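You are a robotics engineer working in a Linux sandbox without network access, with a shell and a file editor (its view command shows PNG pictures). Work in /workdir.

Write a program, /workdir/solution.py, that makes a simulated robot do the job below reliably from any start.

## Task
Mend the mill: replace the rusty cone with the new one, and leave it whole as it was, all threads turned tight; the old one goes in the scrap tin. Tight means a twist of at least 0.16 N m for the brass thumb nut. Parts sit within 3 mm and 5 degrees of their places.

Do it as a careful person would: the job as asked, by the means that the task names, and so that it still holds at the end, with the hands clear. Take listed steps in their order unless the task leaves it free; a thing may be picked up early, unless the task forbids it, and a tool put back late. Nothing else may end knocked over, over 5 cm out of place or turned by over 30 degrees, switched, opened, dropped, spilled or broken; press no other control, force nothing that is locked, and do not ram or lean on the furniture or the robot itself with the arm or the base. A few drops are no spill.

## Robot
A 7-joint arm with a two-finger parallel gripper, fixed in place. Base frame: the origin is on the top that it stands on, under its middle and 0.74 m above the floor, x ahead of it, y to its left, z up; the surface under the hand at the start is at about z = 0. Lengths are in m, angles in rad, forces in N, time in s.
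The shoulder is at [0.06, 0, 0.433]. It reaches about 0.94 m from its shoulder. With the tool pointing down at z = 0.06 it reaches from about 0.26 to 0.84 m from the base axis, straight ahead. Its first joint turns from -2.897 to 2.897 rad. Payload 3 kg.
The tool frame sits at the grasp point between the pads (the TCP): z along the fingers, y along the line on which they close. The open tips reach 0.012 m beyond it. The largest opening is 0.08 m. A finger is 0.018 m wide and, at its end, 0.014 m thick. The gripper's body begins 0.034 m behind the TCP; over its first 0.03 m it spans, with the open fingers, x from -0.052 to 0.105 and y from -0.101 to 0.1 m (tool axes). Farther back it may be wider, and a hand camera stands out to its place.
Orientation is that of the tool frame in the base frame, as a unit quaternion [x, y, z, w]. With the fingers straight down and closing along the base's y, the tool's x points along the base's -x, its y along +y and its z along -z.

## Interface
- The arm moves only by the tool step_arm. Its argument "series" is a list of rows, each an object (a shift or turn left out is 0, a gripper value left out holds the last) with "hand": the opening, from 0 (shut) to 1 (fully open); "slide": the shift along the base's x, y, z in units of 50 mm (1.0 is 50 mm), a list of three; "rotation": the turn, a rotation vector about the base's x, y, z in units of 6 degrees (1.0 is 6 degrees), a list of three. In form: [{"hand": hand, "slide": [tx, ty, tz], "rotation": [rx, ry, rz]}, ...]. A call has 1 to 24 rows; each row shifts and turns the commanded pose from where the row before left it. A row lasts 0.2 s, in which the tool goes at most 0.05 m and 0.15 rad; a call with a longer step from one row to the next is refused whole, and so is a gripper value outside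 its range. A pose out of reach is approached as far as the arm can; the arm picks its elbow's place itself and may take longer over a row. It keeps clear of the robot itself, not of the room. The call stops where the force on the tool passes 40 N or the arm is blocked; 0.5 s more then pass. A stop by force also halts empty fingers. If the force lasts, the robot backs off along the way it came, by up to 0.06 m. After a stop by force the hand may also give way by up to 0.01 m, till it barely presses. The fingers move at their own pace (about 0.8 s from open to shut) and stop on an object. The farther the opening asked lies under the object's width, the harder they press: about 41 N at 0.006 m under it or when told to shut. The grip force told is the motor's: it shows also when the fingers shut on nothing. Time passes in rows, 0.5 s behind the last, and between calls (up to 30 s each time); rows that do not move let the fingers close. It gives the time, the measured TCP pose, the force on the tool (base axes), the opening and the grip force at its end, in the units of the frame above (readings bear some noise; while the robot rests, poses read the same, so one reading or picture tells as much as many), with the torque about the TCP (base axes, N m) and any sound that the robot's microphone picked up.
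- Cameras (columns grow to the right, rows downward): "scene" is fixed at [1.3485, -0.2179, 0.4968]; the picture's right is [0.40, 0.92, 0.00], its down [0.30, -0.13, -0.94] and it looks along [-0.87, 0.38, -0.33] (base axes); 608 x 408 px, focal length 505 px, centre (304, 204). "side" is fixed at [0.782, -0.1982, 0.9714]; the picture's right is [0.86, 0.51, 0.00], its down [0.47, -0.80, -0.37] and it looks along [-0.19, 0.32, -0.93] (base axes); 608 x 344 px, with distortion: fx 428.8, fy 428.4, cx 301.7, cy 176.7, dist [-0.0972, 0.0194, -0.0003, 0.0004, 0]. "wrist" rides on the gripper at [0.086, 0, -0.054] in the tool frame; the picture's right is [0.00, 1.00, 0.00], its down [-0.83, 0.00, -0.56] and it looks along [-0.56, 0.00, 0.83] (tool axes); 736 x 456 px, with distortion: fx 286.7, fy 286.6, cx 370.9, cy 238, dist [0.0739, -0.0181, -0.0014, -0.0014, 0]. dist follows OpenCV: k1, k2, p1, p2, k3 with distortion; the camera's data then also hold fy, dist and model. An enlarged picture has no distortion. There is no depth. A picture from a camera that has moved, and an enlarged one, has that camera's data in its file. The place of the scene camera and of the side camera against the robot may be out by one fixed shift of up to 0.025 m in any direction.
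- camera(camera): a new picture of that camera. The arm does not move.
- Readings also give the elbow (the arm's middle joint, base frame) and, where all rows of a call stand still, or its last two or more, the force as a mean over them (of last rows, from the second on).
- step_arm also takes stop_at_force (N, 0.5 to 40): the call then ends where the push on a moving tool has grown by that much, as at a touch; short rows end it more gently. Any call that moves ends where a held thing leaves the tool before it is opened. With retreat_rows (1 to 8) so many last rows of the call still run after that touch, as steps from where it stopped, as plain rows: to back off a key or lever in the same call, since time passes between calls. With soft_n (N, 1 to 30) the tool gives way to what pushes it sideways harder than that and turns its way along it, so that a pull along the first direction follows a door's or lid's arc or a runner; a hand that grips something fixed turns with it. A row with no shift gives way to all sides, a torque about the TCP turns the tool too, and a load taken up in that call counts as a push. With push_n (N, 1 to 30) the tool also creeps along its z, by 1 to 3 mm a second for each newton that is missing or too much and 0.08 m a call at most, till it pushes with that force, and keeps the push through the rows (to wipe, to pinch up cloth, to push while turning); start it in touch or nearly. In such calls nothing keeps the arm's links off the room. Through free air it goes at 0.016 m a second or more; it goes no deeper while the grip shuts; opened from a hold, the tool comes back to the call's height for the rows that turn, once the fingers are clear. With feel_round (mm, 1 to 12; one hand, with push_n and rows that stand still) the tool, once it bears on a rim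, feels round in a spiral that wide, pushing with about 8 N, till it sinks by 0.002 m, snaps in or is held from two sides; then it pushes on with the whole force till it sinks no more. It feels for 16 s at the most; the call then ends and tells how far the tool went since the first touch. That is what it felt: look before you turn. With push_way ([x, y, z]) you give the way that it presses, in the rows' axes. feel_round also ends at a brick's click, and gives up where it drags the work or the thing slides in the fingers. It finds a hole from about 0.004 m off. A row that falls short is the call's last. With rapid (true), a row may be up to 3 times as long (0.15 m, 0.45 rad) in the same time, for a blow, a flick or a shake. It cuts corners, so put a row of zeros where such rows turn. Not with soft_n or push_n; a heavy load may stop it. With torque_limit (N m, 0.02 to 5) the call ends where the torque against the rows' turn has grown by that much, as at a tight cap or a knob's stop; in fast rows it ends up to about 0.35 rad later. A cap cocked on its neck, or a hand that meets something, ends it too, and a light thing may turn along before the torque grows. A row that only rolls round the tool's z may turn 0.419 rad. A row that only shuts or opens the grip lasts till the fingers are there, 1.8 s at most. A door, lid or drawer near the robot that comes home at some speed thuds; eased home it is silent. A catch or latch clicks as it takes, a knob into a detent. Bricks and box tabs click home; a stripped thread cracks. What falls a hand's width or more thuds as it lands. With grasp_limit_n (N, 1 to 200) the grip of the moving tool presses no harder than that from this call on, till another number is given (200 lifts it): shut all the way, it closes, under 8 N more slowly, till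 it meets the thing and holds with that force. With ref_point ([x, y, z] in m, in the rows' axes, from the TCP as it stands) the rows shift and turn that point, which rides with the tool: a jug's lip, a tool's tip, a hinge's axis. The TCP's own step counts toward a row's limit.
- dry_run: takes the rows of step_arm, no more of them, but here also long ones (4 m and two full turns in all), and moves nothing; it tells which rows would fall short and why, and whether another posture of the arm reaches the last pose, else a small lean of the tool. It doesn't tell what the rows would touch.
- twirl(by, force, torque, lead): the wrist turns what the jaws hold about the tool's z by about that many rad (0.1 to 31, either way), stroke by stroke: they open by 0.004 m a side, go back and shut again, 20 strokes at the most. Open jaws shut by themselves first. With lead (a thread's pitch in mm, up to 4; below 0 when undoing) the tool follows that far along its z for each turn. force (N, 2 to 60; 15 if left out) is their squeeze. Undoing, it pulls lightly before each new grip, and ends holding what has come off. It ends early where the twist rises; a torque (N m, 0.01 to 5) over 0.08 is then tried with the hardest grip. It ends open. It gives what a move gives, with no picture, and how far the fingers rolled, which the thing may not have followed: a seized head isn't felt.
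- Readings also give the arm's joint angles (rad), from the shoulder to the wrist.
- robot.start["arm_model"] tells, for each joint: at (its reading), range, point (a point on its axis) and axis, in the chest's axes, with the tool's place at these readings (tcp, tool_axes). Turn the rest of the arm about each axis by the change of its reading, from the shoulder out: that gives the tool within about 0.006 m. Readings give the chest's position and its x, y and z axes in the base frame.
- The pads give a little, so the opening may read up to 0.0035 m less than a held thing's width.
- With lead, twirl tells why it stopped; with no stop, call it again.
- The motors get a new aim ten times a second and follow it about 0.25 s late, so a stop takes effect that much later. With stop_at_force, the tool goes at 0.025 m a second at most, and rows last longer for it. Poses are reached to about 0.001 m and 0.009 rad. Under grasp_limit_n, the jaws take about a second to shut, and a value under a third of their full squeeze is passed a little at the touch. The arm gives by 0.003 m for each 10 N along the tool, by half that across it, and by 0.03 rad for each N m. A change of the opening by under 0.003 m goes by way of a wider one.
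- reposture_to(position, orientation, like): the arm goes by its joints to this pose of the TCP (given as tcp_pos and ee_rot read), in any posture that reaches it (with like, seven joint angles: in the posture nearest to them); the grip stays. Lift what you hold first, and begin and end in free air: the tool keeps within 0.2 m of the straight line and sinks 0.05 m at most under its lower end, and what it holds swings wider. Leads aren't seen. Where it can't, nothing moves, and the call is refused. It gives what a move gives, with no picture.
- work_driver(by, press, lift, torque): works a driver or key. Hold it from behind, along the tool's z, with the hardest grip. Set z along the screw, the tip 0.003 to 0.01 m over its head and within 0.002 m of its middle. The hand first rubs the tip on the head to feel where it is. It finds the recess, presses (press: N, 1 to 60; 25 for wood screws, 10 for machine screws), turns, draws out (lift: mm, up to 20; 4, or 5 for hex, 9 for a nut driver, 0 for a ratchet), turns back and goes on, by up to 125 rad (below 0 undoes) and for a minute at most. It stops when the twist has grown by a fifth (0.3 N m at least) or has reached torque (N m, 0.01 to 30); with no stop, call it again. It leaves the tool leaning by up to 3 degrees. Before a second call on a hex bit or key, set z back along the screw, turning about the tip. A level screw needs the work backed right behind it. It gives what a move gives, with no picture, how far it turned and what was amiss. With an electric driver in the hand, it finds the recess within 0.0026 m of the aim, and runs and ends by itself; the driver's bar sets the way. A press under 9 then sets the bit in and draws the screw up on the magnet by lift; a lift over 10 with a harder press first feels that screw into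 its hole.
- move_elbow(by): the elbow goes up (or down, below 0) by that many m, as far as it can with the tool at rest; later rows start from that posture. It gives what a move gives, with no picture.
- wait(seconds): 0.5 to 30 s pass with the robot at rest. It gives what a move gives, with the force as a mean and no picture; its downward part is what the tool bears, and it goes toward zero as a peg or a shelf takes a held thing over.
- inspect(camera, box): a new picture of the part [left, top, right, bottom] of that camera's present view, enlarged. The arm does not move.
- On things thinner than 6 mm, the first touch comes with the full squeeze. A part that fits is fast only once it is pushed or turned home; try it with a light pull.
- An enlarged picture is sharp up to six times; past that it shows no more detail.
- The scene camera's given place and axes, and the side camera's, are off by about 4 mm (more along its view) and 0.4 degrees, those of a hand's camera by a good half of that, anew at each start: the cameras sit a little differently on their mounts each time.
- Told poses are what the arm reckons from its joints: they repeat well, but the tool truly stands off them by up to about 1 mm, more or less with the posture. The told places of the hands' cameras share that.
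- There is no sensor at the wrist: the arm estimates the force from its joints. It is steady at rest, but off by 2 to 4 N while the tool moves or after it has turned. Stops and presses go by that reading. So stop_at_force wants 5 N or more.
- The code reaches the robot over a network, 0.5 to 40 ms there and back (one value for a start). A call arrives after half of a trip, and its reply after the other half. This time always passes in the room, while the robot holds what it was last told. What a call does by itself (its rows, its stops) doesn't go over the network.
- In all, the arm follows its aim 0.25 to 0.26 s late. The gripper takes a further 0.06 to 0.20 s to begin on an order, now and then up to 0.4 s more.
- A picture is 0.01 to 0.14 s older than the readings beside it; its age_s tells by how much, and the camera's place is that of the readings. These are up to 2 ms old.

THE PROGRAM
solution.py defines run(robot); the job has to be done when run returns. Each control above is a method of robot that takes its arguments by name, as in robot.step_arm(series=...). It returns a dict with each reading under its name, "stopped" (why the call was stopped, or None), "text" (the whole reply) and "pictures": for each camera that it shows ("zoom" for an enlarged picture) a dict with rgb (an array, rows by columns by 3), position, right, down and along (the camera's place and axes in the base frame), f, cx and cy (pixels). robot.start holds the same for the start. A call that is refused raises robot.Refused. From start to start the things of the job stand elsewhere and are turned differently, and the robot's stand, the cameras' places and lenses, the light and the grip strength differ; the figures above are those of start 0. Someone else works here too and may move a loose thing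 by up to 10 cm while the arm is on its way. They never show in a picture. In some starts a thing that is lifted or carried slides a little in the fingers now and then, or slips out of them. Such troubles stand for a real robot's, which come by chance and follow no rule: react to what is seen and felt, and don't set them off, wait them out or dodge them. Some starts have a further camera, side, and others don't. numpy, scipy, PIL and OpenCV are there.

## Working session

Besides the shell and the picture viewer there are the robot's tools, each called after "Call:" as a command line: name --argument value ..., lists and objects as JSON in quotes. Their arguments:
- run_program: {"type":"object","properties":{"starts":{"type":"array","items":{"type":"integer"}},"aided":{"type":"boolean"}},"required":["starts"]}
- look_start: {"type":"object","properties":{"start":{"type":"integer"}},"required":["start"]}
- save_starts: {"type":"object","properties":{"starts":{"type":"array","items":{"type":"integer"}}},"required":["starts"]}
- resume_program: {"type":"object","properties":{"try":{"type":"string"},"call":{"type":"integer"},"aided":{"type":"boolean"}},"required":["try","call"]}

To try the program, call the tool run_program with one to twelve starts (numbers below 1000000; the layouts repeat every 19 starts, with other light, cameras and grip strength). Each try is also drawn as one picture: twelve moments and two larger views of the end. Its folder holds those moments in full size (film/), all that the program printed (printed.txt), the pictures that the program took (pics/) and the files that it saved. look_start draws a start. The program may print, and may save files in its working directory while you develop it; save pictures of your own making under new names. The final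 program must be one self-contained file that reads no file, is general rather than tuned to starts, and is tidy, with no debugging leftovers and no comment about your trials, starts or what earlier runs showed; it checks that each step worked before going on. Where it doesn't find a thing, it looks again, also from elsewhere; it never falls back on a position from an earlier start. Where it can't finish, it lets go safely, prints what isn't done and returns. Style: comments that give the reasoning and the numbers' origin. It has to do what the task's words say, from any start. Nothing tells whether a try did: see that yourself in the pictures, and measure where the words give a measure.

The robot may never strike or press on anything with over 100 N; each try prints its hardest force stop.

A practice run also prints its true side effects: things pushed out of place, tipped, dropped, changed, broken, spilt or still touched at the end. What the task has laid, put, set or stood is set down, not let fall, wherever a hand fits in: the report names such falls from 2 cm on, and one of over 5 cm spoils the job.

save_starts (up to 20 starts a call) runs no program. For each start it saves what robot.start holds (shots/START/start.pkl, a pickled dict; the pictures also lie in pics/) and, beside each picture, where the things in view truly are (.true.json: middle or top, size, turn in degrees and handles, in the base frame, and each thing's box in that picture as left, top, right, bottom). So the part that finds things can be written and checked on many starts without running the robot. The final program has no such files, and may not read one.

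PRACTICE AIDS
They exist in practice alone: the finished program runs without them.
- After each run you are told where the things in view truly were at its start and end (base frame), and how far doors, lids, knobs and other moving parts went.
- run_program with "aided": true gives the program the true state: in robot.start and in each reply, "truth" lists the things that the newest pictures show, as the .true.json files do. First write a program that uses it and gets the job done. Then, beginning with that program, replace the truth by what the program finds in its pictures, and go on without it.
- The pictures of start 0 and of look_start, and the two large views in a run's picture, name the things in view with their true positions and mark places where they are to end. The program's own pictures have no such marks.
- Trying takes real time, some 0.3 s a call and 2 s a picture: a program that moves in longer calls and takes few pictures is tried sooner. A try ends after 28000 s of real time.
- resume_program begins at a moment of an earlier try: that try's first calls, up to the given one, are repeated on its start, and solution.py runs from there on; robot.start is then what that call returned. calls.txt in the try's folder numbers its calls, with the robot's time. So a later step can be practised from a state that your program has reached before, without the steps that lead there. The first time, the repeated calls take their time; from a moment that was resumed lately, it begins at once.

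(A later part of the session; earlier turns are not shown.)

```bash
cd /workdir && cat src/c_picture.py src/d_fit.py src/e_parts.py
```

```text
# ---------------------------------------------------------------------------------------------
# Pictures
# ---------------------------------------------------------------------------------------------

class Picture:
    """A picture with its camera's data."""

    def __init__(self, data):
        self.rgb = np.asarray(data["rgb"])[:, :, :3].astype(np.float32)
        self.position = np.array(data["position"], float)
        self.axes = np.array([data["right"], data["down"], data["along"]], float).T
        self.focal = np.array([data["f"], data.get("fy", data["f"])], float)
        self.centre = np.array([data["cx"], data["cy"]], float)
        self.dist = np.array(data.get("dist", np.zeros(5)), float)
        self.size = np.array(self.rgb.shape[1::-1])
        self.told, self.blurs = (self.position, self.axes), {0: self.rgb}

    def correct(self, error):
        """Put the camera off its told pose by a shift and a turn in its own axes."""
        position, axes = self.told
        self.position, self.axes = position + axes @ error[:3], axes @ turn(error[3:])
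        return self

    def blurred(self, width):
        if width not in self.blurs:
            self.blurs[width] = cv2.GaussianBlur(self.rgb, (0, 0), width)
        return self.blurs[width]

    def pixel(self, points):
        """Where points of the room show; far outside the picture for those the lens can't see."""
        local = (np.asarray(points, float) - self.position) @ self.axes
        depth = np.maximum(local[..., 2], 1e-6)
        x, y = np.clip(local[..., 0] / depth, -9, 9), np.clip(local[..., 1] / depth, -9, 9)
        k1, k2, p1, p2, k3 = self.dist
        r2 = x * x + y * y
        k = 1 + r2 * (k1 + r2 * (k2 + r2 * k3))
        bent = np.stack([x * k + 2 * p1 * x * y + p2 * (r2 + 2 * x * x),
                         y * k + 2 * p2 * x * y + p1 * (r2 + 2 * y * y)], -1)
        return np.where((r2 < 2.5)[..., None], bent * self.focal + self.centre, -1e4)

    def sample(self, points, blur=0):
        """Colours at points of the room (rows x columns x 3); NaN where the picture doesn't show them."""
        pixel = self.pixel(points).astype(np.float32)
        return cv2.remap(self.blurred(blur), pixel[..., 0], pixel[..., 1], cv2.INTER_LINEAR, borderValue=(np.nan,) * 3)

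    def blank(self, points):
        """Forget the part of the picture that the convex body spanned by `points` hides."""
        pixel = self.pixel(points)
        pixel = pixel[pixel[:, 0] > -1e4]
        if len(pixel) > 2:
            cv2.fillConvexPoly(self.rgb, cv2.convexHull(np.round(pixel).astype(np.int32)), (np.nan,) * 3)
        self.blurs = {0: self.rgb}


def ring(centre, radius, count=24):
    angle = np.arange(count) * 2 * np.pi / count
    return np.asarray(centre) + radius * np.stack([np.cos(angle), np.sin(angle), 0 * angle], -1)


def grid(centre, reach, step, z=0.0):
    """Level square of points round `centre`; the first index runs along x."""
    line = np.arange(-round(reach / step), round(reach / step) + 1) * step
    return np.stack(np.broadcast_arrays(centre[0] + line[:, None], centre[1] + line, z), -1)


# ---------------------------------------------------------------------------------------------
# Fitting a part's edges to a picture
# ---------------------------------------------------------------------------------------------

# What tells an edge's inside from its outside, as weights of red, green and blue. ANY takes each change.
BLUE, BRASS, DARK, LIGHT, ANY = (-0.7, 0, 0.7), (0.7, 0, -0.7), (-0.58,) * 3, (0.58,) * 3, (0, 0, 0)


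class Edges:
    """Points along edges of a part, in its own frame (origin under its middle, z along its axis)."""

    def __init__(self, points, outward, cue, side):
        self.points, self.outward, self.cue, self.side = points, outward, cue, side

    @classmethod
    def circle(cls, z, radius, cue, side=0, count=48):
        """`side` 1 is an edge that shows where the wall faces the camera, -1 where it faces away."""
        outward = ring(np.zeros(3), 1.0, count)
        return cls(outward * radius + UP * z, outward, np.tile(cue, (count, 1)), np.full(count, side))

    @classmethod
    def line(cls, start, end, cue, side=0, count=10):
        """The part's inside lies to the left of the way from start to end."""
        outward = np.cross(np.subtract(end, start), UP)
        outward = np.tile(outward / np.linalg.norm(outward), (count, 1))
        return cls(np.linspace(start, end, count), outward, np.tile(cue, (count, 1)), np.full(count, side))

    def fields(self):
        return self.points, self.outward, self.cue, self.side

    def __add__(self, other):
        return Edges(*map(np.concatenate, zip(self.fields(), other.fields())))

    def __getitem__(self, chosen):
        return Edges(*(field[chosen] for field in self.fields()))

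    def seen(self, picture, foot, axes):
        """Those that show in the picture with the part at that pose, and their outward normals in it."""
        points, outward = foot + self.points @ axes.T, self.outward @ axes.T
        pixel = picture.pixel(points)
        along = picture.pixel(points + 1e-4 * np.cross(axes[:, 2], outward)) - pixel
        normal = along[:, ::-1] * [1, -1] / (np.linalg.norm(along, axis=1)[:, None] + 1e-9)
        normal *= np.sign(np.sum(normal * (picture.pixel(points + 1e-4 * outward) - pixel), 1))[:, None]
        shown = np.isfinite(picture.sample(points[None])[0, :, 0])
        shown &= self.side * np.sum(outward * (picture.position - points), 1) >= 0
        return self[shown], normal[shown]


def contrast(rgb, pixel, normal, cue):
    """Change of colour across an edge at these pixels, in grey levels over 3 px."""
    def colour(where):
        where = where.astype(np.float32)
        return cv2.remap(rgb, where[..., 0], where[..., 1], cv2.INTER_LINEAR, borderValue=(np.nan,) * 3)
    step = np.nan_to_num(colour(pixel - 1.5 * normal) - colour(pixel + 1.5 * normal))
    return np.where(cue.any(-1), np.sum(step * cue, -1), np.linalg.norm(step, axis=-1))


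def trace(picture, points, normal, cue, reach):
    """The pixel of the strongest edge within `reach` px across each point, and whether it is a real one."""
    offsets = np.arange(-reach, reach + 0.1, 0.5)
    pixel = picture.pixel(points)
    profile = contrast(picture.blurred(1.0), pixel + offsets[:, None, None] * normal, normal, cue)
    best = np.clip(profile.argmax(0), 1, len(offsets) - 2)
    before, peak, after = (profile[best + shift, np.arange(len(points))] for shift in (-1, 0, 1))
    real = (peak > 7) & (peak >= before) & (peak >= after)      # grain stays under 7 grey levels
    between = 0.25 * (after - before) / np.maximum(2 * peak - before - after, 1e-6)
    return pixel + (offsets[best] + np.clip(between, -0.5, 0.5))[:, None] * normal, real


def fit(picture, edges, pose, spans):
    """Fit pose(x) = (foot, axes) to the picture: x is searched over +-spans, then refined.

    Gives x and the share of the edge points that lie on an edge of the picture.
    """
    x = np.zeros(len(spans))
    shown, normal = edges.seen(picture, *pose(x))
    if len(normal) < 12:
        return x, 0.0

    def pixel(x):
        foot, axes = pose(x)
        return picture.pixel(foot + shown.points @ axes.T)

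    # Over a few millimetres each pixel moves in step with x, so one slope serves the whole search.
    # Its steps move the edges by 3 px, the width over which `contrast` responds.
    slope = np.array([(pixel(move) - pixel(-move)) / 2e-4 for move in 1e-4 * np.eye(len(x))])
    steps = 3 / (np.percentile(np.abs(np.sum(slope * normal, 2)), 90, axis=1) + 1e-9)
    counts = np.minimum(np.round(spans / steps), 40).astype(int)
    trials = (np.indices(2 * counts + 1).reshape(len(x), -1).T - counts) * spans / np.maximum(counts, 1)
    start, scores = pixel(x), []
    for batch in np.array_split(trials, len(trials) // 4000 + 1):
        across = contrast(picture.blurred(1.6), start + np.tensordot(batch, slope, 1), normal, shown.cue)
        scores.append(np.clip(across, -10, 25).mean(1))
    x = trials[np.concatenate(scores).argmax()]

    for reach in (5, 3, 2.5):
        foot, axes = pose(x)
        shown, normal = edges.seen(picture, foot, axes)
        if len(normal) < 12:
            return x, 0.0
        found, real = trace(picture, foot + shown.points @ axes.T, normal, shown.cue, reach)

        def misses(x):
            return np.where(real, np.sum((pixel(x) - found) * normal, 1), 0)

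        x = least_squares(lambda y: np.r_[misses(y), 0.1 * (y - x) / steps], x, loss="cauchy", x_scale=steps).x
    return x, np.mean(real & (np.abs(misses(x)) < 2))


def sightings(pictures, edges, centre, reach, yaws=(0.0,), step=0.002, z=0.0, cap=50):
    """How well a level part fits at each place round `centre`: gives the places, their scores and yaws.

    The score is the mean contrast of its edges, in all pictures that show most of them, as a share of `cap`.
    """
    border = int(np.ceil(np.abs(edges.points[:, :2]).max() * 1.5 / step)) + 2
    places = grid(centre, reach, step, z)
    size = len(places)
    total, views = np.zeros((len(yaws), size, size), np.float32), np.zeros((len(yaws), size, size), np.float32)
    for picture in pictures:
        # Seen from straight above at an edge's own height, moving the part only shifts that edge.
        layers = {height: picture.sample(grid(centre, (size // 2 + border) * step, step, z + height), 0.7)
                  for height in set(edges.points[:, 2])}
        toward = (picture.position - places).astype(np.float32)
        for index, yaw in enumerate(yaws):
            axes, score, count = turn(UP * yaw), 0, 0
            for point, outward, cue, side in zip(edges.points @ axes.T, edges.outward @ axes.T, edges.cue, edges.side):
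                (i, j), (k, m) = np.round(point[:2] / step + [-outward[:2], outward[:2]]).astype(int) + border
                layer = layers[min(layers, key=lambda height: abs(height - point[2]))]
                change = layer[i:i + size, j:j + size] - layer[k:k + size, m:m + size]
                change = change @ cue.astype(np.float32) if cue.any() else np.linalg.norm(change, axis=-1)
                shown = np.isfinite(change)
                if side:
                    shown &= side * (toward @ outward.astype(np.float32)) > 0
                score, count = score + np.where(shown, np.clip(change / cap, -0.5, 1), 0), count + shown
            enough = count >= 0.6 * np.sum(1 - np.abs(edges.side) / 2)
            total[index] += np.where(enough, score / np.maximum(count, 1), 0)
            views[index] += enough
    scores = total / (views + 0.1)
    return places, scores.max(0), np.asarray(yaws)[scores.argmax(0)]


def peaks(places, scores, yaws, least, count=4):
    """The best separate sightings, as (place, yaw), best first."""
    tops = np.argwhere((scores == ndimage.maximum_filter(scores, 9)) & (scores > least))
    return [(places[i, j], yaws[i, j]) for i, j in sorted(tops, key=lambda top: -scores[tuple(top)])[:count]]


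# ---------------------------------------------------------------------------------------------
# The mill's parts. Sizes and heights (m) were measured on the mill; they are the make's, not a place's.
# ---------------------------------------------------------------------------------------------

SPINDLE_TOP = 0.185
PITCH = 0.00125         # the spindle's thread is an M8
MILL = ((0.106, 0.012), (0.086, 0.082), (0.005, SPINDLE_TOP))      # radius and top of its plate, box and spindle


def wall(radius, low, high, cue, count=48):
    """A cylinder's outline: the near half of its lower edge and the far half of its upper edge."""
    return Edges.circle(low, radius, cue, 1, count) + Edges.circle(high, radius, cue, -1, count)


def frame(half_x, half_y, z, cue, side=0, share=0.7, count=6):
    """A rectangle's sides, without the corners."""
    corners = np.array([[1, -1, 1], [1, 1, 1], [-1, 1, 1], [-1, -1, 1]]) * [half_x, half_y, z]
    sides = [Edges.line(a + (b - a) * (1 - share) / 2, b - (b - a) * (1 - share) / 2, cue, side, count)
             for a, b in zip(corners, np.roll(corners, -1, 0))]
    return sum(sides[1:], sides[0])


def bar(start, end, half, low, high, cue):
    """The outline of a flat bar along x."""
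    sides = [Edges.line((a, y, z), (b, y, z), cue, side, 12)
             for a, b, y in ((start, end, -half), (end, start, half)) for z, side in ((low, 1), (high, -1))]
    return sum(sides[1:], sides[0])


NUT_TOP = Edges.circle(0.0153, 0.01455, BRASS, -1) + Edges.circle(0.016, 0.00415, DARK, 0, 24)
NUT_EDGES = NUT_TOP + Edges.circle(0.006, 0.01455, BRASS, 1)
CRANK_ARM = bar(0.021, 0.05, 0.0065, 0.0005, 0.0045, DARK)
CRANK_HUB = wall(0.015, 0.001, 0.0148, DARK)
LID_EDGES = wall(0.046, 0.007, 0.008, BLUE, 72)
HOPPER_EDGES = wall(0.044, 0.032, 0.047, BRASS, 72)
CONE_BORE = Edges.circle(0.09, 0.0042, DARK, 0, 32)
CONE_SQUARE = frame(0.0058, 0.0058, 0.09, ANY, count=8)
CONE_EDGES = CONE_BORE + Edges.circle(0.0738, 0.0092, ANY, 1, 24) + Edges.circle(0.0, 0.0177, ANY, 1)
TIN_EDGES = frame(0.063, 0.053, 0.004, BLUE, 1) + frame(0.066, 0.056, 0.03, BLUE, -1)


class Part:
    """A part, where it is now, and how it is held.

    seat: height of its foot in the mill.  grip: the TCP in its own frame.  width: the opening read there.
    opening: of the fingers round it.  solids: upright cylinders (x, radius, height) that contain it.
    turns: how many of its yaws look alike (0 if it is round).  lean: of the hand that holds it.
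    """

    def __init__(self, name, seat, grip, width, opening, solids, edges, turns=0, lean=0.0):
        self.name, self.seat, self.grip, self.width, self.opening = name, seat, np.array(grip), width, opening
        self.solids, self.edges, self.turns, self.lean = solids, edges, turns, lean
        self.foot, self.yaw, self.twist = None, 0.0, 0.0

    def cylinders(self, foot=None, yaw=None):
        """Its solids as (x, y, radius, top), where it is or at another pose."""
        foot, yaw = (self.foot, self.yaw) if foot is None else (foot, yaw)
        return [(*(foot + x * heading(yaw))[:2], radius, foot[2] + height) for x, radius, height in self.solids]

    def outline(self, foot, yaw):
        return np.vstack([ring((x, y, z), radius, 12) for x, y, radius, top in self.cylinders(foot, yaw)
                          for z in (foot[2], top)])


class Hold:
    """How a part sits in the hand: with the hand at `lean` it is level, and turned by `twist` against the hand."""

    def __init__(self, part, lean, twist=0.0):
        self.part, self.grip, self.lean, self.twist = part, part.grip.copy(), lean, twist

    def tcp(self, foot, yaw):
        return foot + turn(UP * yaw) @ self.grip

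    def pose(self, arm, slide=(0, 0, 0)):
        """The part's foot and axes after a slide between the pads: ahead, down, a tilt and perhaps a turn."""
        axes = arm.R @ hand_axes(0, self.lean - slide[2]).T
        return arm.p - axes @ (self.grip + [-slide[0], 0, slide[1]]), axes @ turn(UP * (self.twist + sum(slide[3:])))

    def shift(self, slide):
        self.grip += [-slide[0], 0, slide[1]]
        self.lean -= slide[2]
        self.twist += sum(slide[3:])


def make_parts():
    # The finger tips reach 0.012 m past the TCP: each grip keeps them 1.5 mm or more off what lies below.
    # The hopper is wider than the hand opens. Its rim is pinched, with a lean that keeps the palm off the spindle.
    cone = dict(seat=0.083, grip=(0, 0, 0.088), width=0.013, opening=0.03, solids=[(0, 0.018, 0.09)],
                edges=CONE_EDGES, turns=4)
    return (Part("nut", 0.174, (0, 0, 0.014), 0.029, 0.045, [(0, 0.015, 0.016)], NUT_EDGES),
            Part("crank", 0.157, (0, 0, 0.014), 0.029, 0.045, [(0, 0.015, 0.016), (0.035, 0.01, 0.005), (0.07, 0.012, 0.04)],
                 CRANK_HUB + CRANK_ARM, turns=1),
            Part("lid", 0.134, (0, 0, 0.025), 0.029, 0.048, [(0, 0.046, 0.009), (0, 0.016, 0.023)], LID_EDGES),
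            Part("hopper", 0.093, (0, -0.0425, 0.0475), 0.004, 0.016, [(0, 0.044, 0.047)], HOPPER_EDGES, lean=deg(45)),
            Part("rusty cone", **cone),
            Part("new cone", **cone),
            Part("tin", 0.0, (0, 0, 0), 0.0, 0.0, [(-0.012, 0.075, 0.03), (0.012, 0.075, 0.03)], TIN_EDGES, turns=2))
```

```bash
cd /workdir && cat src/f_eyes.py src/g_table.py dev/dbg.py dev/rec.py dev/tail.py dev/sum.py; ls runs | tail -30
```

```text
# ---------------------------------------------------------------------------------------------
# The wrist camera
# ---------------------------------------------------------------------------------------------

def level(foot, yaw):
    """Pose of a level part, shifted by x[0], x[1] and turned by x[2] if that is given."""
    return lambda x: (foot + [x[0], x[1], 0], turn(UP * (yaw + sum(x[2:]))))


class Eyes:
    """Pictures of the wrist camera, corrected for the way it truly sits on its mount."""

    def __init__(self, robot, arm):
        self.robot, self.arm = robot, arm
        self.error = np.zeros(6)        # shift and turn of the camera, in its own axes
        self.lens = Picture(robot.camera(camera="wrist")["pictures"]["wrist"])
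        self.offset = self.lens.axes.T @ (self.lens.position - arm.p)
        self.mount = arm.R.T @ self.lens.axes

    def develop(self, data):
        """The picture with its camera's place corrected, and without the fingers."""
        arm, picture = self.arm, Picture(data)
        # The camera's told place and the TCP's disagree by up to 1 mm. What counts is where things are to the TCP.
        picture.told = arm.p + picture.axes @ self.offset, picture.axes
        picture.correct(self.error)
        for side in (-1, 1):
            # Pad and finger tip, then the finger's upper part, which stands 0.012 m farther out.
            for layers in (((0.012, 0.0, 0.014), (-0.009, 0.0, 0.015)), ((-0.009, 0.002, 0.016), (-0.04, 0.006, 0.03))):
                corners = [(x, side * (arm.gap / 2 + y), z) for z, *span in layers for y in span for x in (-0.01, 0.01)]
                picture.blank(arm.p + np.array(corners) @ arm.R.T)
        return picture

    def look(self):
        return self.develop(self.robot.camera(camera="wrist")["pictures"]["wrist"])

    def zoom(self, points, margin):
        """An enlarged picture of the points and `margin` metres round them."""
        lens = self.lens
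        lens.axes = self.arm.R @ self.mount
        lens.position = self.arm.p + lens.axes @ self.offset
        pixel = np.clip(lens.pixel(points), 0, lens.size)
        margin = margin * lens.focal[0] / np.linalg.norm(np.mean(points, 0) - lens.position)
        # Up to five times: more only stretches the edges that the fits look for.
        half = lens.size / 2 * np.clip(np.max((np.ptp(pixel, axis=0) + 2 * margin) / lens.size), 0.2, 1)
        middle = np.clip((pixel.min(0) + pixel.max(0)) / 2, half, lens.size - half)
        box = [int(round(side)) for side in np.r_[middle - half, middle + half]]
        return self.develop(self.robot.inspect(camera="wrist", box=box)["pictures"]["zoom"])

    def calibrate(self, views, nut, lid):
        """Find the camera's error and the mill's axis from views of the nut and the lid.

        As the hand turns about the mill, a camera error turns with it and the mill does not.
        """
        found = []
        for picture in views:
            shift, share = fit(picture, LID_EDGES, lambda x: (lid + x, np.eye(3)), [0.008, 0.008, 0.0])
            nudge, nut_share = fit(picture, NUT_TOP, level(nut + shift, 0), [0.003, 0.003])
            for index, edges, foot, good in ((0, LID_EDGES, lid + shift, share > 0.45),
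                                             (1, NUT_TOP, nut + shift + at(nudge, 0), nut_share > 0.45)):
                if good:
                    shown, normal = edges.seen(picture, foot, np.eye(3))
                    pixel, real = trace(picture, foot + shown.points, normal, shown.cue, 3)
                    found.append((picture, index, shown.points[real], normal[real], pixel[real]))
        if min(sum(index == kind for _, index, *_ in found) for kind in (0, 1)) < len(views) - 1:
            return None

        def misses(x):
            feet = lid + at(x[6:8], 0), nut + at(x[8:10], 0)
            return np.concatenate([np.sum((picture.correct(x[:6]).pixel(feet[index] + points) - pixel) * normal, 1)
                                   for picture, index, points, normal, pixel in found])

        # The mount is out by some 3 mm and 0.25 degrees; the mill's place is left free.
        spread, x, weights = np.array([0.003] * 3 + [deg(0.25)] * 3 + [0.05] * 4), np.zeros(10), 1.0
        for _ in range(4):
            x = least_squares(lambda y: np.r_[0.4 * weights * misses(y), y / spread], x, x_scale=1e-3).x
            weights = 1 / np.sqrt(1 + misses(x) ** 2)
        if np.median(np.abs(misses(x))) > 1.0:
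            return None
        self.error = x[:6]
        return nut[:2] + x[8:10]

    def check(self, part, foot, yaw, span=0.008):
        """Enlarge a level part near that pose; gives its foot, its yaw and the share of its edges found."""
        picture = self.zoom(part.outline(foot, yaw) if part.turns != 4 else ring(foot + UP * 0.09, 0.009), span + 0.004)
        if part.turns == 4:
            # The round bore gives the place. Only then is the square's turn searched.
            x, share = fit(picture, CONE_BORE, level(foot, 0), [span, span])
            foot = foot + at(x, 0)
            return foot, best_yaw([picture], CONE_SQUARE, foot, np.pi / 2), share
        x, share = fit(picture, part.edges, level(foot, yaw), [span, span] + [0.12] * bool(part.turns))
        return foot + at(x, 0), yaw + sum(x[2:]), share

    def slide(self, hold):
        """How far the part has slid from where the hand should hold it, and the share of its edges found."""
        foot, axes = hold.pose(self.arm)
        picture = self.zoom(foot + hold.part.outline(np.zeros(3), 0) @ axes.T, 0.008)
        return fit(picture, hold.part.edges, lambda x: hold.pose(self.arm, x), [0.004, 0.006, 0.1])


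def best_yaw(pictures, edges, foot, period=2 * np.pi):
    """The turn about its foot at which a part's edges fit the pictures best."""
    yaws, scores = np.arange(0, period, deg(1)), []
    for yaw in yaws:
        axes, score = turn(UP * yaw), 0.0
        for picture in pictures:
            shown, normal = edges.seen(picture, foot, axes)
            if len(normal):
                across = contrast(picture.blurred(1.6), picture.pixel(foot + shown.points @ axes.T)[None], normal, shown.cue)
                score += np.sum(np.clip(across, -10, 40))
        scores.append(score)
    return yaws[ndimage.gaussian_filter1d(scores, 1.5, mode="wrap").argmax()]


# ---------------------------------------------------------------------------------------------
# The table: where it is bare, and where the hand has room
# ---------------------------------------------------------------------------------------------

TALL = 0.28         # what isn't table or a known part counts as being as tall as the leaflet

# The hand as balls (x, y, z, radius) in the tool frame: palm, box, camera with its bracket, wrist.
HAND = np.array([(0, y, z, 0.022) for y in np.linspace(-0.08, 0.08, 7) for z in (-0.055, -0.09)]
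                + [(-0.04, 0, -0.066, 0.022), (0.094, 0, -0.071, 0.022), (0.06, 0, -0.1, 0.02),
                   (0, 0, -0.17, 0.09), (0, 0, -0.26, 0.09)])


def tint(rgb):
    """Red against blue and against green. The terms in green undo the camera's paling of bright things."""
    log, green = np.log(rgb + 8), rgb[..., 1] - 200
    return np.stack([log[..., 0] - log[..., 2] + 0.0027 * green, log[..., 0] - log[..., 1] + 0.001 * green], -1)


class Table:
    STEP, REACH = 0.005, 0.55

    def __init__(self, mill, pictures):
        """Map the bare wood round the mill from pictures in which the mill itself is blanked."""
        self.mill, self.cells = mill, grid(mill, self.REACH, self.STEP)
        self.distance = np.linalg.norm(self.cells - mill, axis=-1)
        wood, seen = 0, 0
        for picture in pictures:
            tints = tint(picture.sample(self.cells, 1.0))
            shown = np.isfinite(tints[..., 0])
            # Most of what lies round the mill is table. Paper and tin are colder than it, the floor is redder.
            off = tints - np.median(tints[shown & (self.distance < 0.22)], axis=0)
            wood, seen = wood + np.all((off > [-0.07, -0.04]) & (off < [0.11, 0.055]), -1), seen + shown
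        self.bare = ((seen > 0) & (wood >= 0.6 * seen)) | (self.distance < 0.112)
        # Close the specks of grain, then drop the scraps that the leaflet's print leaves.
        self.bare = self.shrunk(self.grown(self.bare, 0.005), 0.005) & (self.distance < self.REACH - 0.01)
        labels = ndimage.label(self.shrunk(self.bare, 0.02))[0]
        self.bare &= self.grown(labels == labels[len(labels) // 2, len(labels) // 2], 0.025)
        self.top = self.shrunk(self.grown(self.bare, 0.075), 0.075)      # with the things that stand on it
        self.update([])

    def grown(self, mask, by):
        return ndimage.distance_transform_edt(~mask) * self.STEP <= by + 1e-9

    def shrunk(self, mask, by):
        return ~self.grown(~mask, by)

    def signed(self, mask):
        return (ndimage.distance_transform_edt(mask) - ndimage.distance_transform_edt(~mask)) * self.STEP

    def update(self, parts):
        """These parts are known by name from now on, so they are taken out of the map."""
        for x, y, radius, _ in [solid for part in parts for solid in part.cylinders()]:
            self.bare |= (np.linalg.norm(self.cells - [x, y, 0], axis=-1) < radius + 0.02) & self.top
        self.room = self.signed(self.bare)
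        self.air = self.signed(self.shrunk(self.grown(self.bare, 0.025), 0.025))    # knots and shadows are flat

    def lookup(self, field, points):
        index = np.round((np.asarray(points)[..., :2] - self.cells[0, 0, :2]) / self.STEP).astype(int)
        index = np.clip(index, 0, len(field) - 1)
        return field[index[..., 0], index[..., 1]]

    def clearance(self, tcps, yaw, lean, opening, solids):
        """Least distance of the hand from the solids and from all that isn't table, for each place of the TCP."""
        fingers = [(0, side * (opening / 2 + y), z, 0.011) for side in (-1, 1) for y, z in ((0.005, 0.002), (0.016, -0.022))]
        balls = np.vstack([HAND, fingers])
        centres, radius = np.asarray(tcps)[..., None, :] + balls[:, :3] @ hand_axes(yaw, lean).T, balls[:, 3]
        gaps = np.hypot(np.maximum(self.lookup(self.air, centres), 0), np.maximum(centres[..., 2] - TALL, 0))
        gaps = np.where(gaps > 0, gaps, self.lookup(self.air, centres))
        for x, y, width, top in solids:
            beside, above = np.linalg.norm(centres[..., :2] - [x, y], axis=-1) - width, centres[..., 2] - top
            outside = np.hypot(np.maximum(beside, 0), np.maximum(above, 0))
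            gaps = np.minimum(gaps, outside + np.minimum(np.maximum(beside, above), 0))
        return (gaps - radius).min(-1)

    def standing_room(self, part, feet, yaw, solids):
        """Least distance of the part, standing at each of these places, from the wood's end and the solids."""
        gaps = []
        for along, radius, _ in part.solids:
            centres = feet + along * heading(yaw)
            gaps.append(self.lookup(self.room, centres) - radius)
            gaps += [np.linalg.norm(centres[..., :2] - [x, y], axis=-1) - width - radius for x, y, width, _ in solids]
        return np.min(gaps, 0)


import pickle, time, traceback
np.set_printoptions(precision=4, suppress=True, linewidth=170)
_log = open('log.txt', 'w')
def log(*a):
    print(*a, file=_log, flush=True)
TRUTH = {}
def note(reply):
    for t in reply.get('truth', []): TRUTH[t['name']] = t
def tr(arm, *names):
    for t in arm.reply.get('truth', []):
        if any(n in t['name'] for n in names): log('   TRUE', t['name'], t.get('centre'), t['yaw'], t.get('tilt'), t.get('foot_top_z'))
def tru(arm, name):
    return TRUTH.get(name)
def st(arm, tag=''):
    r = arm.reply
    log('%-10s' % tag, arm.p, 'yaw %.1f' % np.degrees(arm.yaw), 'F', r['ft_force'], 'gap', r['finger_gap'], 'q', np.round(arm.q, 1), 't', r['clock'], (r['stopped'] or '')[:60])
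_old_read = Arm.read
_seen = {}
def _read(self, reply):
    _old_read(self, reply); note(reply)
    h = str(getattr(self.holding, 'name', self.holding))
    for t in reply.get('truth', []):
        if 'centre' not in t and 'top' not in t: continue
        c = np.array(t.get('centre', t.get('top'))); n = t['name']; yaw = t['yaw']; tilt = t.get('tilt', 0)
        held = bool(self.holding) and n.endswith(h)
        if held:
            c = self.R.T @ (c - self.p); yaw = np.degrees(wrap(deg(yaw) - np.arctan2(-self.R[0, 1], self.R[1, 1])))
        old = _seen.get(n)
        if old is None or old[0] != held:
            _seen[n] = (held, c, yaw, tilt)
            if old is not None: log('   #', n, 'HELD' if held else 'free', np.round(c, 4), 'yaw %.0f tilt %s' % (yaw, tilt), 't', reply['clock'])
        elif np.linalg.norm(c - old[1]) > 0.0022 or (abs(wrap(deg(yaw - old[2]))) > deg(4) and 'nut' not in n) or abs(tilt - old[3]) > 3:
            log('   #', n, 'SLID' if held else 'MOVED', np.round(c, 4), 'by', np.round(c - old[1], 4), 'yaw %.0f tilt %s' % (yaw, tilt), 't', reply['clock'], 'tcp', self.p, 'gap', self.gap)
            _seen[n] = (held, c, yaw, tilt)
    return reply
Arm.read = _read


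# records every check / slide with the truth
REC = []
NAMES = {'nut': 'brass thumb nut', 'crank': 'mill crank', 'lid': 'hopper lid', 'hopper': 'brass hopper', 'rusty cone': 'rusty cone', 'new cone': 'new cone', 'tin': 'scrap'}
_develop = Eyes.develop
def _dev(self, data):
    self.last = data; return _develop(self, data)
Eyes.develop = _dev
class _R:
    def __init__(self, r): self.r = r; self.n = 0
    def __getattr__(self, k):
        v = getattr(self.r, k)
        if k in ('camera', 'inspect'):
            def f(**kw):
                r = v(**kw); note(r); self.n += 1; return r
            return f
        return v
def _rec(self, kind, part, **kw):
    d = dict(self.last); d['rgb'] = cv2.imencode('.png', np.asarray(d['rgb']))[1]
    REC.append(dict(kind=kind, name=part.name, data=d, p=self.arm.p, R=self.arm.R, gap=self.arm.gap, error=self.error, offset=self.offset, truth=TRUTH.get(NAMES[part.name]), all=dict(TRUTH), **kw))
    pickle.dump(REC, open('rec.pkl', 'wb'))
def true_foot(part):
    t = TRUTH.get(NAMES[part.name])
    if t is None: return None, None
    c = np.array(t.get('centre', t.get('top')), float); y = deg(t['yaw'])
    if part.name == 'crank': c = c - 0.035 * heading(y)
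    return c, y
_check = Eyes.check
def _chk(self, part, foot, yaw, span=0.008):
    f, y, share = _check(self, part, foot, yaw, span)
    _rec(self, 'check', part, foot=foot, yaw=yaw, span=span, out=(f, y, share))
    c, ty = true_foot(part)
    if c is None:
        log('  check', part.name, 'moved', np.round((f - foot)[:2] * 1e3, 1), 'share %.2f' % share); return f, y, share
    e = (f - c)[:2]; ey = np.degrees(wrap(y - ty, 2 * np.pi / part.turns)) if part.turns else 0
    log('  check', part.name, 'moved', np.round((f - foot)[:2] * 1e3, 1), 'err', np.round(e * 1e3, 1), 'yaw err %.1f share %.2f' % (ey, share))
    if CHEAT and np.linalg.norm((c - foot)[:2]) < 0.012 and TRUTH[NAMES[part.name]].get('tilt', 0) < 6 and (share < FOUND or np.linalg.norm(e) > (0.006 if part.name == 'tin' else 0.0022) or abs(ey) > 6):
        log('  CHEAT'); return at(c, foot[2]), ty if part.turns else yaw, 1.0
    return f, y, share
Eyes.check = _chk
_slide = Eyes.slide
def _sld(self, hold):
    x, share = _slide(self, hold)
    _rec(self, 'slide', hold.part, grip=hold.grip.copy(), lean=hold.lean, twist=hold.twist, out=(x, share))
    log('  slide', hold.part.name, np.round(x[:2] * 1e3, 1), np.round(np.degrees(x[2:]), 1), 'share %.2f' % share)
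    return x, share
Eyes.slide = _sld
def _wrap(name):
    f = getattr(Job, name)
    def g(self, *a, **k):
        r = f(self, *a, **k)
        log(name, *[getattr(v, 'name', '') for v in a], '->', r if not isinstance(r, list) else len(r), 't', self.arm.reply['clock'], 'real %.0f' % (time.time() - _T0)); return r
    setattr(Job, name, g)
_T0 = time.time()
for _n in 'find_mill calibrate survey search way_to_grip pick parking_place set_down tin_place mount unscrew screw_on'.split(): _wrap(_n)
_run0 = run
def run(robot):
    note(robot.start); _run0(_R(robot))
CHEAT = True
_survey = Job.survey
def _sv(self):
    _survey(self); pickle.dump(dict(table=self.table.__dict__, mill=self.mill, yaw=self.mill_yaw, parts=[(p.foot, p.yaw) for p in self.parts]), open('survey.pkl', 'wb'))
Job.survey = _sv


_run = run
def run(robot):
    t0 = time.time()
    try:
        _run(robot)
    except Exception:
        log(traceback.format_exc()); print('CRASH', traceback.format_exc().strip().split('\n')[-1])
    log('real', time.time() - t0)
import sys,glob,re
for r in sorted(glob.glob('/workdir/runs/%s_start*'%sys.argv[1]),key=lambda r:int(r.split('start')[-1])):
    L=open(r+'/log.txt').read().split('\n'); pat=sys.argv[2] if len(sys.argv)>2 else 'SLID|MOVED|DROP|CHEAT|Error'
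    print('==',r.split('/')[-1],[l for l in L if l.startswith('real')], open(r+'/printed.txt').read().strip().replace('\n',' | ')[:200])
    for l in L:
        if re.search(pat,l) and not ('thumb nut MOVED' in l and ' 0.003]' in l.replace('-0.003',' 0.003') or 'thumb nut MOVED' in l and '0.19' in l): print('  ',re.sub(r' +',' ',l)[:int(sys.argv[3]) if len(sys.argv)>3 else 150])
018_start29
018_start30
018_start31
019_start19
020_start19
021_start19
022_start19
023_start19
023_start25
023_start29
024_start19
024_start25
025_start19
026_start19
027_start2
027_start20
027_start22
027_start23
027_start24
027_start25
027_start26
027_start27
027_start28
027_start29
027_start30
027_start31
028_start2
028_start21
028_start23
028_start28
```

```bash
cd /workdir && for s in 2 20 25; do echo == $s; grep -nE "^(in|twirl|nut on|nut top|nut height|lower|feel)|TRUE|above seat" runs/027_start$s/log.txt | tail -42 | cut -c1-190; done
```

```text
== 2
5:nut top    [0.5003 0.1194 0.2025] yaw -59.3 F [-0.5, 0.3, 1.5] gap 0.0 q [ 0.8  0.2 -0.5  2.5  0.2  0.4  1.1] t 45.6 stopped in row 16: the force on the tool changed by as much 
7:   TRUE brass thumb nut [0.5, 0.12, 0.183] -119.0 0 [0.175, 0.191]
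9:   TRUE brass thumb nut [0.5, 0.12, 0.184] 122.0 0 [0.176, 0.192]
12:   TRUE brass thumb nut [0.5, 0.12, 0.185] 2.0 0 [0.177, 0.193]
14:   TRUE brass thumb nut [0.5, 0.12, 0.185] -117.0 0 [0.177, 0.193]
16:   TRUE brass thumb nut [0.5, 0.12, 0.186] 122.0 0 [0.178, 0.194]
18:   TRUE brass thumb nut [0.5, 0.12, 0.187] 3.0 0 [0.179, 0.195]
21:   TRUE brass thumb nut [0.5, 0.12, 0.188] -117.0 0 [0.18, 0.196]
23:   TRUE brass thumb nut [0.5, 0.12, 0.189] 123.0 0 [0.181, 0.197]
26:   TRUE brass thumb nut [0.5, 0.12, 0.19] 3.0 0 [0.182, 0.198]
86:lower      [0.5002 0.1198 0.1709] yaw 0.2 F [0.2, -0.8, -2.6] gap 0.013 q [ 0.2  0.3  0.   2.5 -0.1  0.3  0.3] t 318.4 stopped in row 9: the force on the tool changed by as much a
87:   above seat -0.0001
99:lower      [0.5007 0.077  0.141 ] yaw -0.4 F [-0.1, 1.4, 0.0] gap 0.0032 q [ 0.1  0.7 -0.   1.9  0.1  1.3  0.1] t 356.1 stopped in row 6: the force on the tool changed by as much a
100:   above seat 0.0005
112:lower      [0.5005 0.12   0.1591] yaw 0.0 F [0.9, 0.5, -0.2] gap 0.0292 q [ 0.3  0.3 -0.   2.5  0.   0.3  0.3] t 391.3 stopped in row 6: the force on the tool changed by as much a
113:   above seat 0.0001
127:lower      [0.5009 0.1202 0.1866] yaw 0.7 F [-0.4, 0.8, 0.5] gap 0.0289 q [ 0.3  0.2  0.   2.5 -0.   0.4  0.3] t 421.2 stopped in row 13: the force on the tool changed by as much 
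128:   above seat 0.0156
130:feel       [0.4999 0.1204 0.1719] yaw 0.8 F [-1.3, 0.7, 1.5] gap 0.0289 q [ 0.3  0.3  0.   2.5 -0.   0.3  0.3] t 425.4 stopped in row 3: it sank and bears again, or is held from t
131:   above seat 0.0009
143:lower      [0.4999 0.1199 0.1957] yaw 181.3 F [0.2, 0.1, 0.6] gap 0.0286 q [ 0.5  0.2 -0.2  2.5  0.1  0.4 -3. ] t 458.8 stopped in row 6: the force on the tool changed by as much a
144:   above seat -0.0003
145:nut on     [0.4999 0.1199 0.1957] yaw 181.3 F [0.2, 0.1, 0.6] gap 0.0286 q [ 0.5  0.2 -0.2  2.5  0.1  0.4 -3. ] t 458.8 stopped in row 6: the force on the tool changed by as much a
146:   TRUE brass thumb nut [0.5, 0.12, 0.19] 2.0 0 [0.182, 0.198]
148:in         [0.5004 0.1197 0.1952] yaw -59.4 F [-8.1, -4.3, 11.4] gap 0.0286 q [ 1.2  0.3 -0.9  2.5  0.6  0.5  0.9] t 467.4 
149:   TRUE mill crank [0.535, 0.118, 0.176] -4.0 3 [0.154, 0.197]
150:   TRUE brass thumb nut [0.5, 0.12, 0.189] 121.0 0 [0.181, 0.197]
151:in         [0.4999 0.1197 0.1927] yaw 38.8 F [-1.1, 0.5, 0.1] gap 0.0289 q [ 0.8  0.3 -0.5  2.5  0.3  0.4 -0.6] t 478.2 stopped in row 10: the torque grew by the amount asked; the 
152:   TRUE mill crank [0.535, 0.118, 0.176] -4.0 3 [0.154, 0.197]
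153:   TRUE brass thumb nut [0.5, 0.12, 0.188] -21.0 0 [0.18, 0.196]
155:twirl      [0.5002 0.1202 0.1875] yaw -111.0 F [-4.0, -1.8, 0.1] gap 0.0456 q [ 1.   0.3 -0.7  2.5  0.5  0.4  1.9] t 491.3 
156:   TRUE mill crank [0.535, 0.118, 0.176] -4.0 3 [0.154, 0.197]
157:   TRUE brass thumb nut [0.5, 0.12, 0.188] 166.0 0 [0.18, 0.196]
159:nut top    [0.5007 0.1203 0.2081] yaw -59.1 F [-0.6, 0.8, 2.0] gap 0.0 q [ 0.9  0.2 -0.6  2.5  0.3  0.4  1.1] t 498.7 stopped in row 9: the force on the tool changed by as much a
160:nut height 0.005599999999999994
== 20
85:lower      [0.5004 0.1191 0.1718] yaw 0.3 F [-0.1, -0.5, -0.3] gap 0.0129 q [ 0.1  0.3  0.1  2.5 -0.1  0.3  0.3] t 327.7 stopped in row 7: the force on the tool changed by as much a
86:   above seat 0.0008
101:lower      [0.4896 0.0777 0.1474] yaw -15.1 F [-1.1, 0.2, -1.7] gap 0.0034 q [ 0.1  0.6 -0.1  2.   0.3  1.3  0.1] t 374.6 stopped in row 10: the force on the tool changed by as much 
102:   above seat 0.0069
104:feel       [0.4905 0.0764 0.1404] yaw -15.9 F [-0.8, 0.1, 1.5] gap 0.0034 q [ 0.1  0.6 -0.1  2.   0.3  1.3  0.1] t 377.0 stopped in row 3: it sank and bears again, or is held from t
105:   above seat -0.0001
117:lower      [0.4997 0.1192 0.1584] yaw 0.2 F [0.5, 1.1, 0.4] gap 0.0292 q [ 0.1  0.3  0.1  2.5 -0.1  0.3  0.3] t 420.1 stopped in row 6: the force on the tool changed by as much a
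118:   above seat -0.0006
132:lower      [0.5006 0.1195 0.1863] yaw -0.3 F [-0.7, 0.5, -1.1] gap 0.0289 q [ 0.1  0.2  0.1  2.5 -0.1  0.4  0.3] t 449.2 stopped in row 14: the force on the tool changed by as much 
133:   above seat 0.0153
134:feel       [0.5002 0.1196 0.1719] yaw -0.5 F [-2.8, -0.7, -1.0] gap 0.0289 q [ 0.2  0.3  0.1  2.5 -0.1  0.3  0.3] t 458.6 stopped in row 3: it sank and bears again, or is held from t
135:   above seat 0.0009
146:lower      [0.4998 0.1195 0.1962] yaw 181.7 F [0.0, 0.0, 0.4] gap 0.0286 q [-0.2  0.2  0.5  2.5 -0.3  0.4 -2.7] t 491.6 stopped in row 6: the force on the tool changed by as much a
147:   above seat 0.0002
148:nut on     [0.4998 0.1195 0.1962] yaw 181.7 F [0.0, 0.0, 0.4] gap 0.0286 q [-0.2  0.2  0.5  2.5 -0.3  0.4 -2.7] t 491.6 stopped in row 6: the force on the tool changed by as much a
149:   TRUE brass thumb nut [0.5, 0.12, 0.19] 3.0 0 [0.182, 0.198]
151:in         [0.5002 0.1192 0.1951] yaw -58.9 F [-5.0, -6.5, 13.3] gap 0.0286 q [ 0.4  0.2 -0.2  2.5  0.1  0.4  1.2] t 499.2 
152:   TRUE mill crank [0.535, 0.12, 0.176] 0.0 3 [0.154, 0.197]
153:   TRUE brass thumb nut [0.5, 0.12, 0.189] 122.0 0 [0.181, 0.197]
154:in         [0.5002 0.1191 0.1933] yaw -58.9 F [-0.9, -5.2, 9.2] gap 0.0289 q [ 0.4  0.2 -0.1  2.5  0.1  0.4  1.3] t 510.1 
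155:   TRUE mill crank [0.535, 0.12, 0.176] 0.0 3 [0.154, 0.197]
156:   TRUE brass thumb nut [0.5, 0.12, 0.188] -119.0 0 [0.18, 0.196]
158:in         [0.5    0.1197 0.1925] yaw -58.9 F [-2.5, -4.9, 10.1] gap 0.0289 q [ 0.4  0.2 -0.1  2.5  0.1  0.4  1.2] t 520.7 
159:   TRUE mill crank [0.535, 0.12, 0.176] 0.0 3 [0.154, 0.197]
160:   TRUE brass thumb nut [0.5, 0.12, 0.187] 0.0 0 [0.179, 0.195]
161:in         [0.5005 0.1188 0.1919] yaw -58.9 F [-6.8, -4.8, 9.6] gap 0.0286 q [ 0.4  0.2 -0.1  2.5  0.1  0.4  1.3] t 530.1 
162:   TRUE mill crank [0.535, 0.12, 0.176] 0.0 3 [0.154, 0.197]
163:   TRUE brass thumb nut [0.5, 0.12, 0.186] 120.0 0 [0.178, 0.194]
164:in         [0.5001 0.1193 0.1909] yaw -58.9 F [-2.9, -4.5, 9.0] gap 0.0289 q [ 0.4  0.2 -0.1  2.5  0.1  0.4  1.2] t 539.5 
165:   TRUE mill crank [0.535, 0.12, 0.176] 0.0 3 [0.154, 0.197]
166:   TRUE brass thumb nut [0.5, 0.12, 0.185] -120.0 0 [0.177, 0.193]
167:in         [0.5006 0.1186 0.1903] yaw -58.9 F [0.3, -7.0, 9.8] gap 0.0286 q [ 0.4  0.2 -0.1  2.5  0.1  0.4  1.2] t 548.7 
168:   TRUE mill crank [0.535, 0.12, 0.176] 0.0 3 [0.154, 0.197]
169:   TRUE brass thumb nut [0.5, 0.12, 0.185] 1.0 0 [0.177, 0.193]
171:in         [0.5003 0.1193 0.1898] yaw 44.0 F [-1.4, -2.9, 3.5] gap 0.0289 q [ 0.1  0.2  0.1  2.5 -0.1  0.4 -0.4] t 558.4 stopped in row 10: the torque grew by the amount asked; the 
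172:   TRUE mill crank [0.535, 0.12, 0.176] 0.0 3 [0.154, 0.197]
173:   TRUE brass thumb nut [0.5, 0.12, 0.184] -137.0 0 [0.176, 0.192]
175:twirl      [0.4999 0.119  0.188 ] yaw -110.8 F [-3.9, -5.4, 8.5] gap 0.0456 q [ 0.6  0.2 -0.3  2.5  0.2  0.4  2.1] t 570.1 
176:   TRUE mill crank [0.535, 0.12, 0.176] 0.0 3 [0.154, 0.197]
177:   TRUE brass thumb nut [0.5, 0.12, 0.183] 52.0 0 [0.175, 0.191]
179:nut top    [0.4998 0.1199 0.2036] yaw -59.3 F [0.8, 0.9, 0.8] gap 0.0 q [ 0.6  0.2 -0.3  2.5  0.2  0.4  1.2] t 578.5 stopped in row 14: the force on the tool changed by as much 
180:nut height 0.0009000000000000119
== 25
133:   above seat 0.0159
135:feel       [ 0.1203 -0.3501  0.1722] yaw -92.5 F [1.0, 1.1, 1.3] gap 0.029 q [-1.4  0.1  0.   2.9 -0.   0.2  0.3] t 475.5 stopped in row 3: it sank and bears again, or is held from t
136:   above seat 0.0012
147:lower      [ 0.1202 -0.3499  0.1957] yaw 85.8 F [0.3, 0.7, 0.5] gap 0.0285 q [-1.4 -0.  -0.   2.9 -0.   0.3 -2.9] t 510.8 stopped in row 6: the force on the tool changed by as much a
148:   above seat -0.0003
149:nut on     [ 0.1202 -0.3499  0.1957] yaw 85.8 F [0.3, 0.7, 0.5] gap 0.0285 q [-1.4 -0.  -0.   2.9 -0.   0.3 -2.9] t 510.8 stopped in row 6: the force on the tool changed by as much a
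150:   TRUE brass thumb nut [0.12, -0.35, 0.19] 146.0 0 [0.182, 0.198]
152:in         [ 0.1201 -0.3501  0.195 ] yaw -154.9 F [5.0, 16.1, 9.2] gap 0.0288 q [-1.2  0.  -0.2  2.9  0.   0.3  1.3] t 518.6 
153:   TRUE mill crank [0.118, -0.385, 0.176] -93.0 3 [0.155, 0.197]
154:   TRUE brass thumb nut [0.12, -0.35, 0.189] -94.0 0 [0.181, 0.197]
155:in         [ 0.1204 -0.3501  0.1932] yaw -154.9 F [5.2, 8.6, 1.5] gap 0.0288 q [-1.   0.  -0.4  2.9  0.   0.3  1.3] t 529.0 
156:   TRUE mill crank [0.118, -0.385, 0.176] -93.0 3 [0.155, 0.197]
157:   TRUE brass thumb nut [0.12, -0.35, 0.188] 25.0 0 [0.18, 0.196]
159:in         [ 0.1207 -0.3498  0.192 ] yaw -154.9 F [8.8, 12.0, 1.4] gap 0.0288 q [-0.9  0.  -0.5  2.9  0.   0.3  1.3] t 538.0 
160:   TRUE mill crank [0.118, -0.385, 0.176] -93.0 3 [0.155, 0.197]
161:   TRUE brass thumb nut [0.12, -0.35, 0.187] 145.0 0 [0.179, 0.195]
162:in         [ 0.1211 -0.3498  0.191 ] yaw -154.9 F [6.7, 10.1, 4.3] gap 0.0288 q [-0.8  0.  -0.6  2.9  0.1  0.3  1.3] t 548.8 
163:   TRUE mill crank [0.118, -0.385, 0.176] -93.0 3 [0.155, 0.197]
164:   TRUE brass thumb nut [0.12, -0.35, 0.186] -95.0 0 [0.178, 0.194]
165:in         [ 0.1207 -0.3499  0.1898] yaw -154.9 F [8.5, 11.8, 3.4] gap 0.0288 q [-0.7  0.  -0.7  2.9  0.1  0.3  1.2] t 558.7 
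166:   TRUE mill crank [0.118, -0.385, 0.176] -93.0 3 [0.155, 0.197]
167:   TRUE brass thumb nut [0.12, -0.35, 0.185] 25.0 0 [0.177, 0.193]
168:in         [ 0.1204 -0.3499  0.1892] yaw -154.9 F [6.8, 6.6, -1.9] gap 0.0288 q [-0.7  0.  -0.7  2.9  0.1  0.3  1.2] t 569.4 
169:   TRUE mill crank [0.118, -0.385, 0.176] -93.0 3 [0.155, 0.197]
170:   TRUE brass thumb nut [0.12, -0.35, 0.185] 145.0 0 [0.177, 0.193]
172:in         [ 0.1202 -0.3501  0.1878] yaw -154.9 F [6.6, 7.4, 2.7] gap 0.0288 q [-0.6  0.  -0.7  2.9  0.1  0.3  1.2] t 578.1 
173:   TRUE mill crank [0.118, -0.385, 0.176] -93.0 3 [0.155, 0.197]
174:   TRUE brass thumb nut [0.12, -0.35, 0.184] -95.0 0 [0.176, 0.192]
175:in         [ 0.1199 -0.3506  0.1881] yaw -154.9 F [2.9, 5.7, 3.9] gap 0.0288 q [-0.6  0.  -0.7  2.9  0.1  0.3  1.2] t 589.1 
176:   TRUE mill crank [0.118, -0.385, 0.176] -93.0 3 [0.155, 0.197]
177:   TRUE brass thumb nut [0.12, -0.35, 0.183] 25.0 0 [0.175, 0.191]
178:in         [ 0.12   -0.3501  0.1867] yaw -154.9 F [5.7, 10.6, 4.3] gap 0.0288 q [-0.6  0.1 -0.8  2.9  0.1  0.2  1.2] t 598.1 
179:   TRUE mill crank [0.118, -0.385, 0.176] -93.0 3 [0.155, 0.197]
180:   TRUE brass thumb nut [0.12, -0.35, 0.182] 147.0 0 [0.174, 0.19]
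181:in         [ 0.12   -0.3502  0.1856] yaw -154.9 F [3.9, 5.4, 2.0] gap 0.0288 q [-0.6  0.1 -0.8  2.9  0.2  0.2  1.2] t 610.2 
182:   TRUE mill crank [0.118, -0.385, 0.176] -93.0 3 [0.154, 0.197]
183:   TRUE brass thumb nut [0.12, -0.35, 0.182] 146.0 0 [0.174, 0.19]
185:twirl      [ 0.1206 -0.3503  0.1887] yaw -84.7 F [5.3, 3.6, -0.4] gap 0.0447 q [-0.7  0.  -0.7  2.9  0.1  0.3  0. ] t 646.4 
186:   TRUE mill crank [0.118, -0.385, 0.176] -93.0 3 [0.154, 0.197]
187:   TRUE brass thumb nut [0.12, -0.35, 0.182] 146.0 0 [0.174, 0.19]
189:nut top    [ 0.1204 -0.3506  0.2024] yaw -154.2 F [-0.7, -1.8, 0.5] gap 0.0 q [-0.8 -0.  -0.6  2.9 -0.1  0.3  1.3] t 655.6 stopped in row 15: the force on the tool changed by as much 
190:nut height -0.00010000000000001674
```

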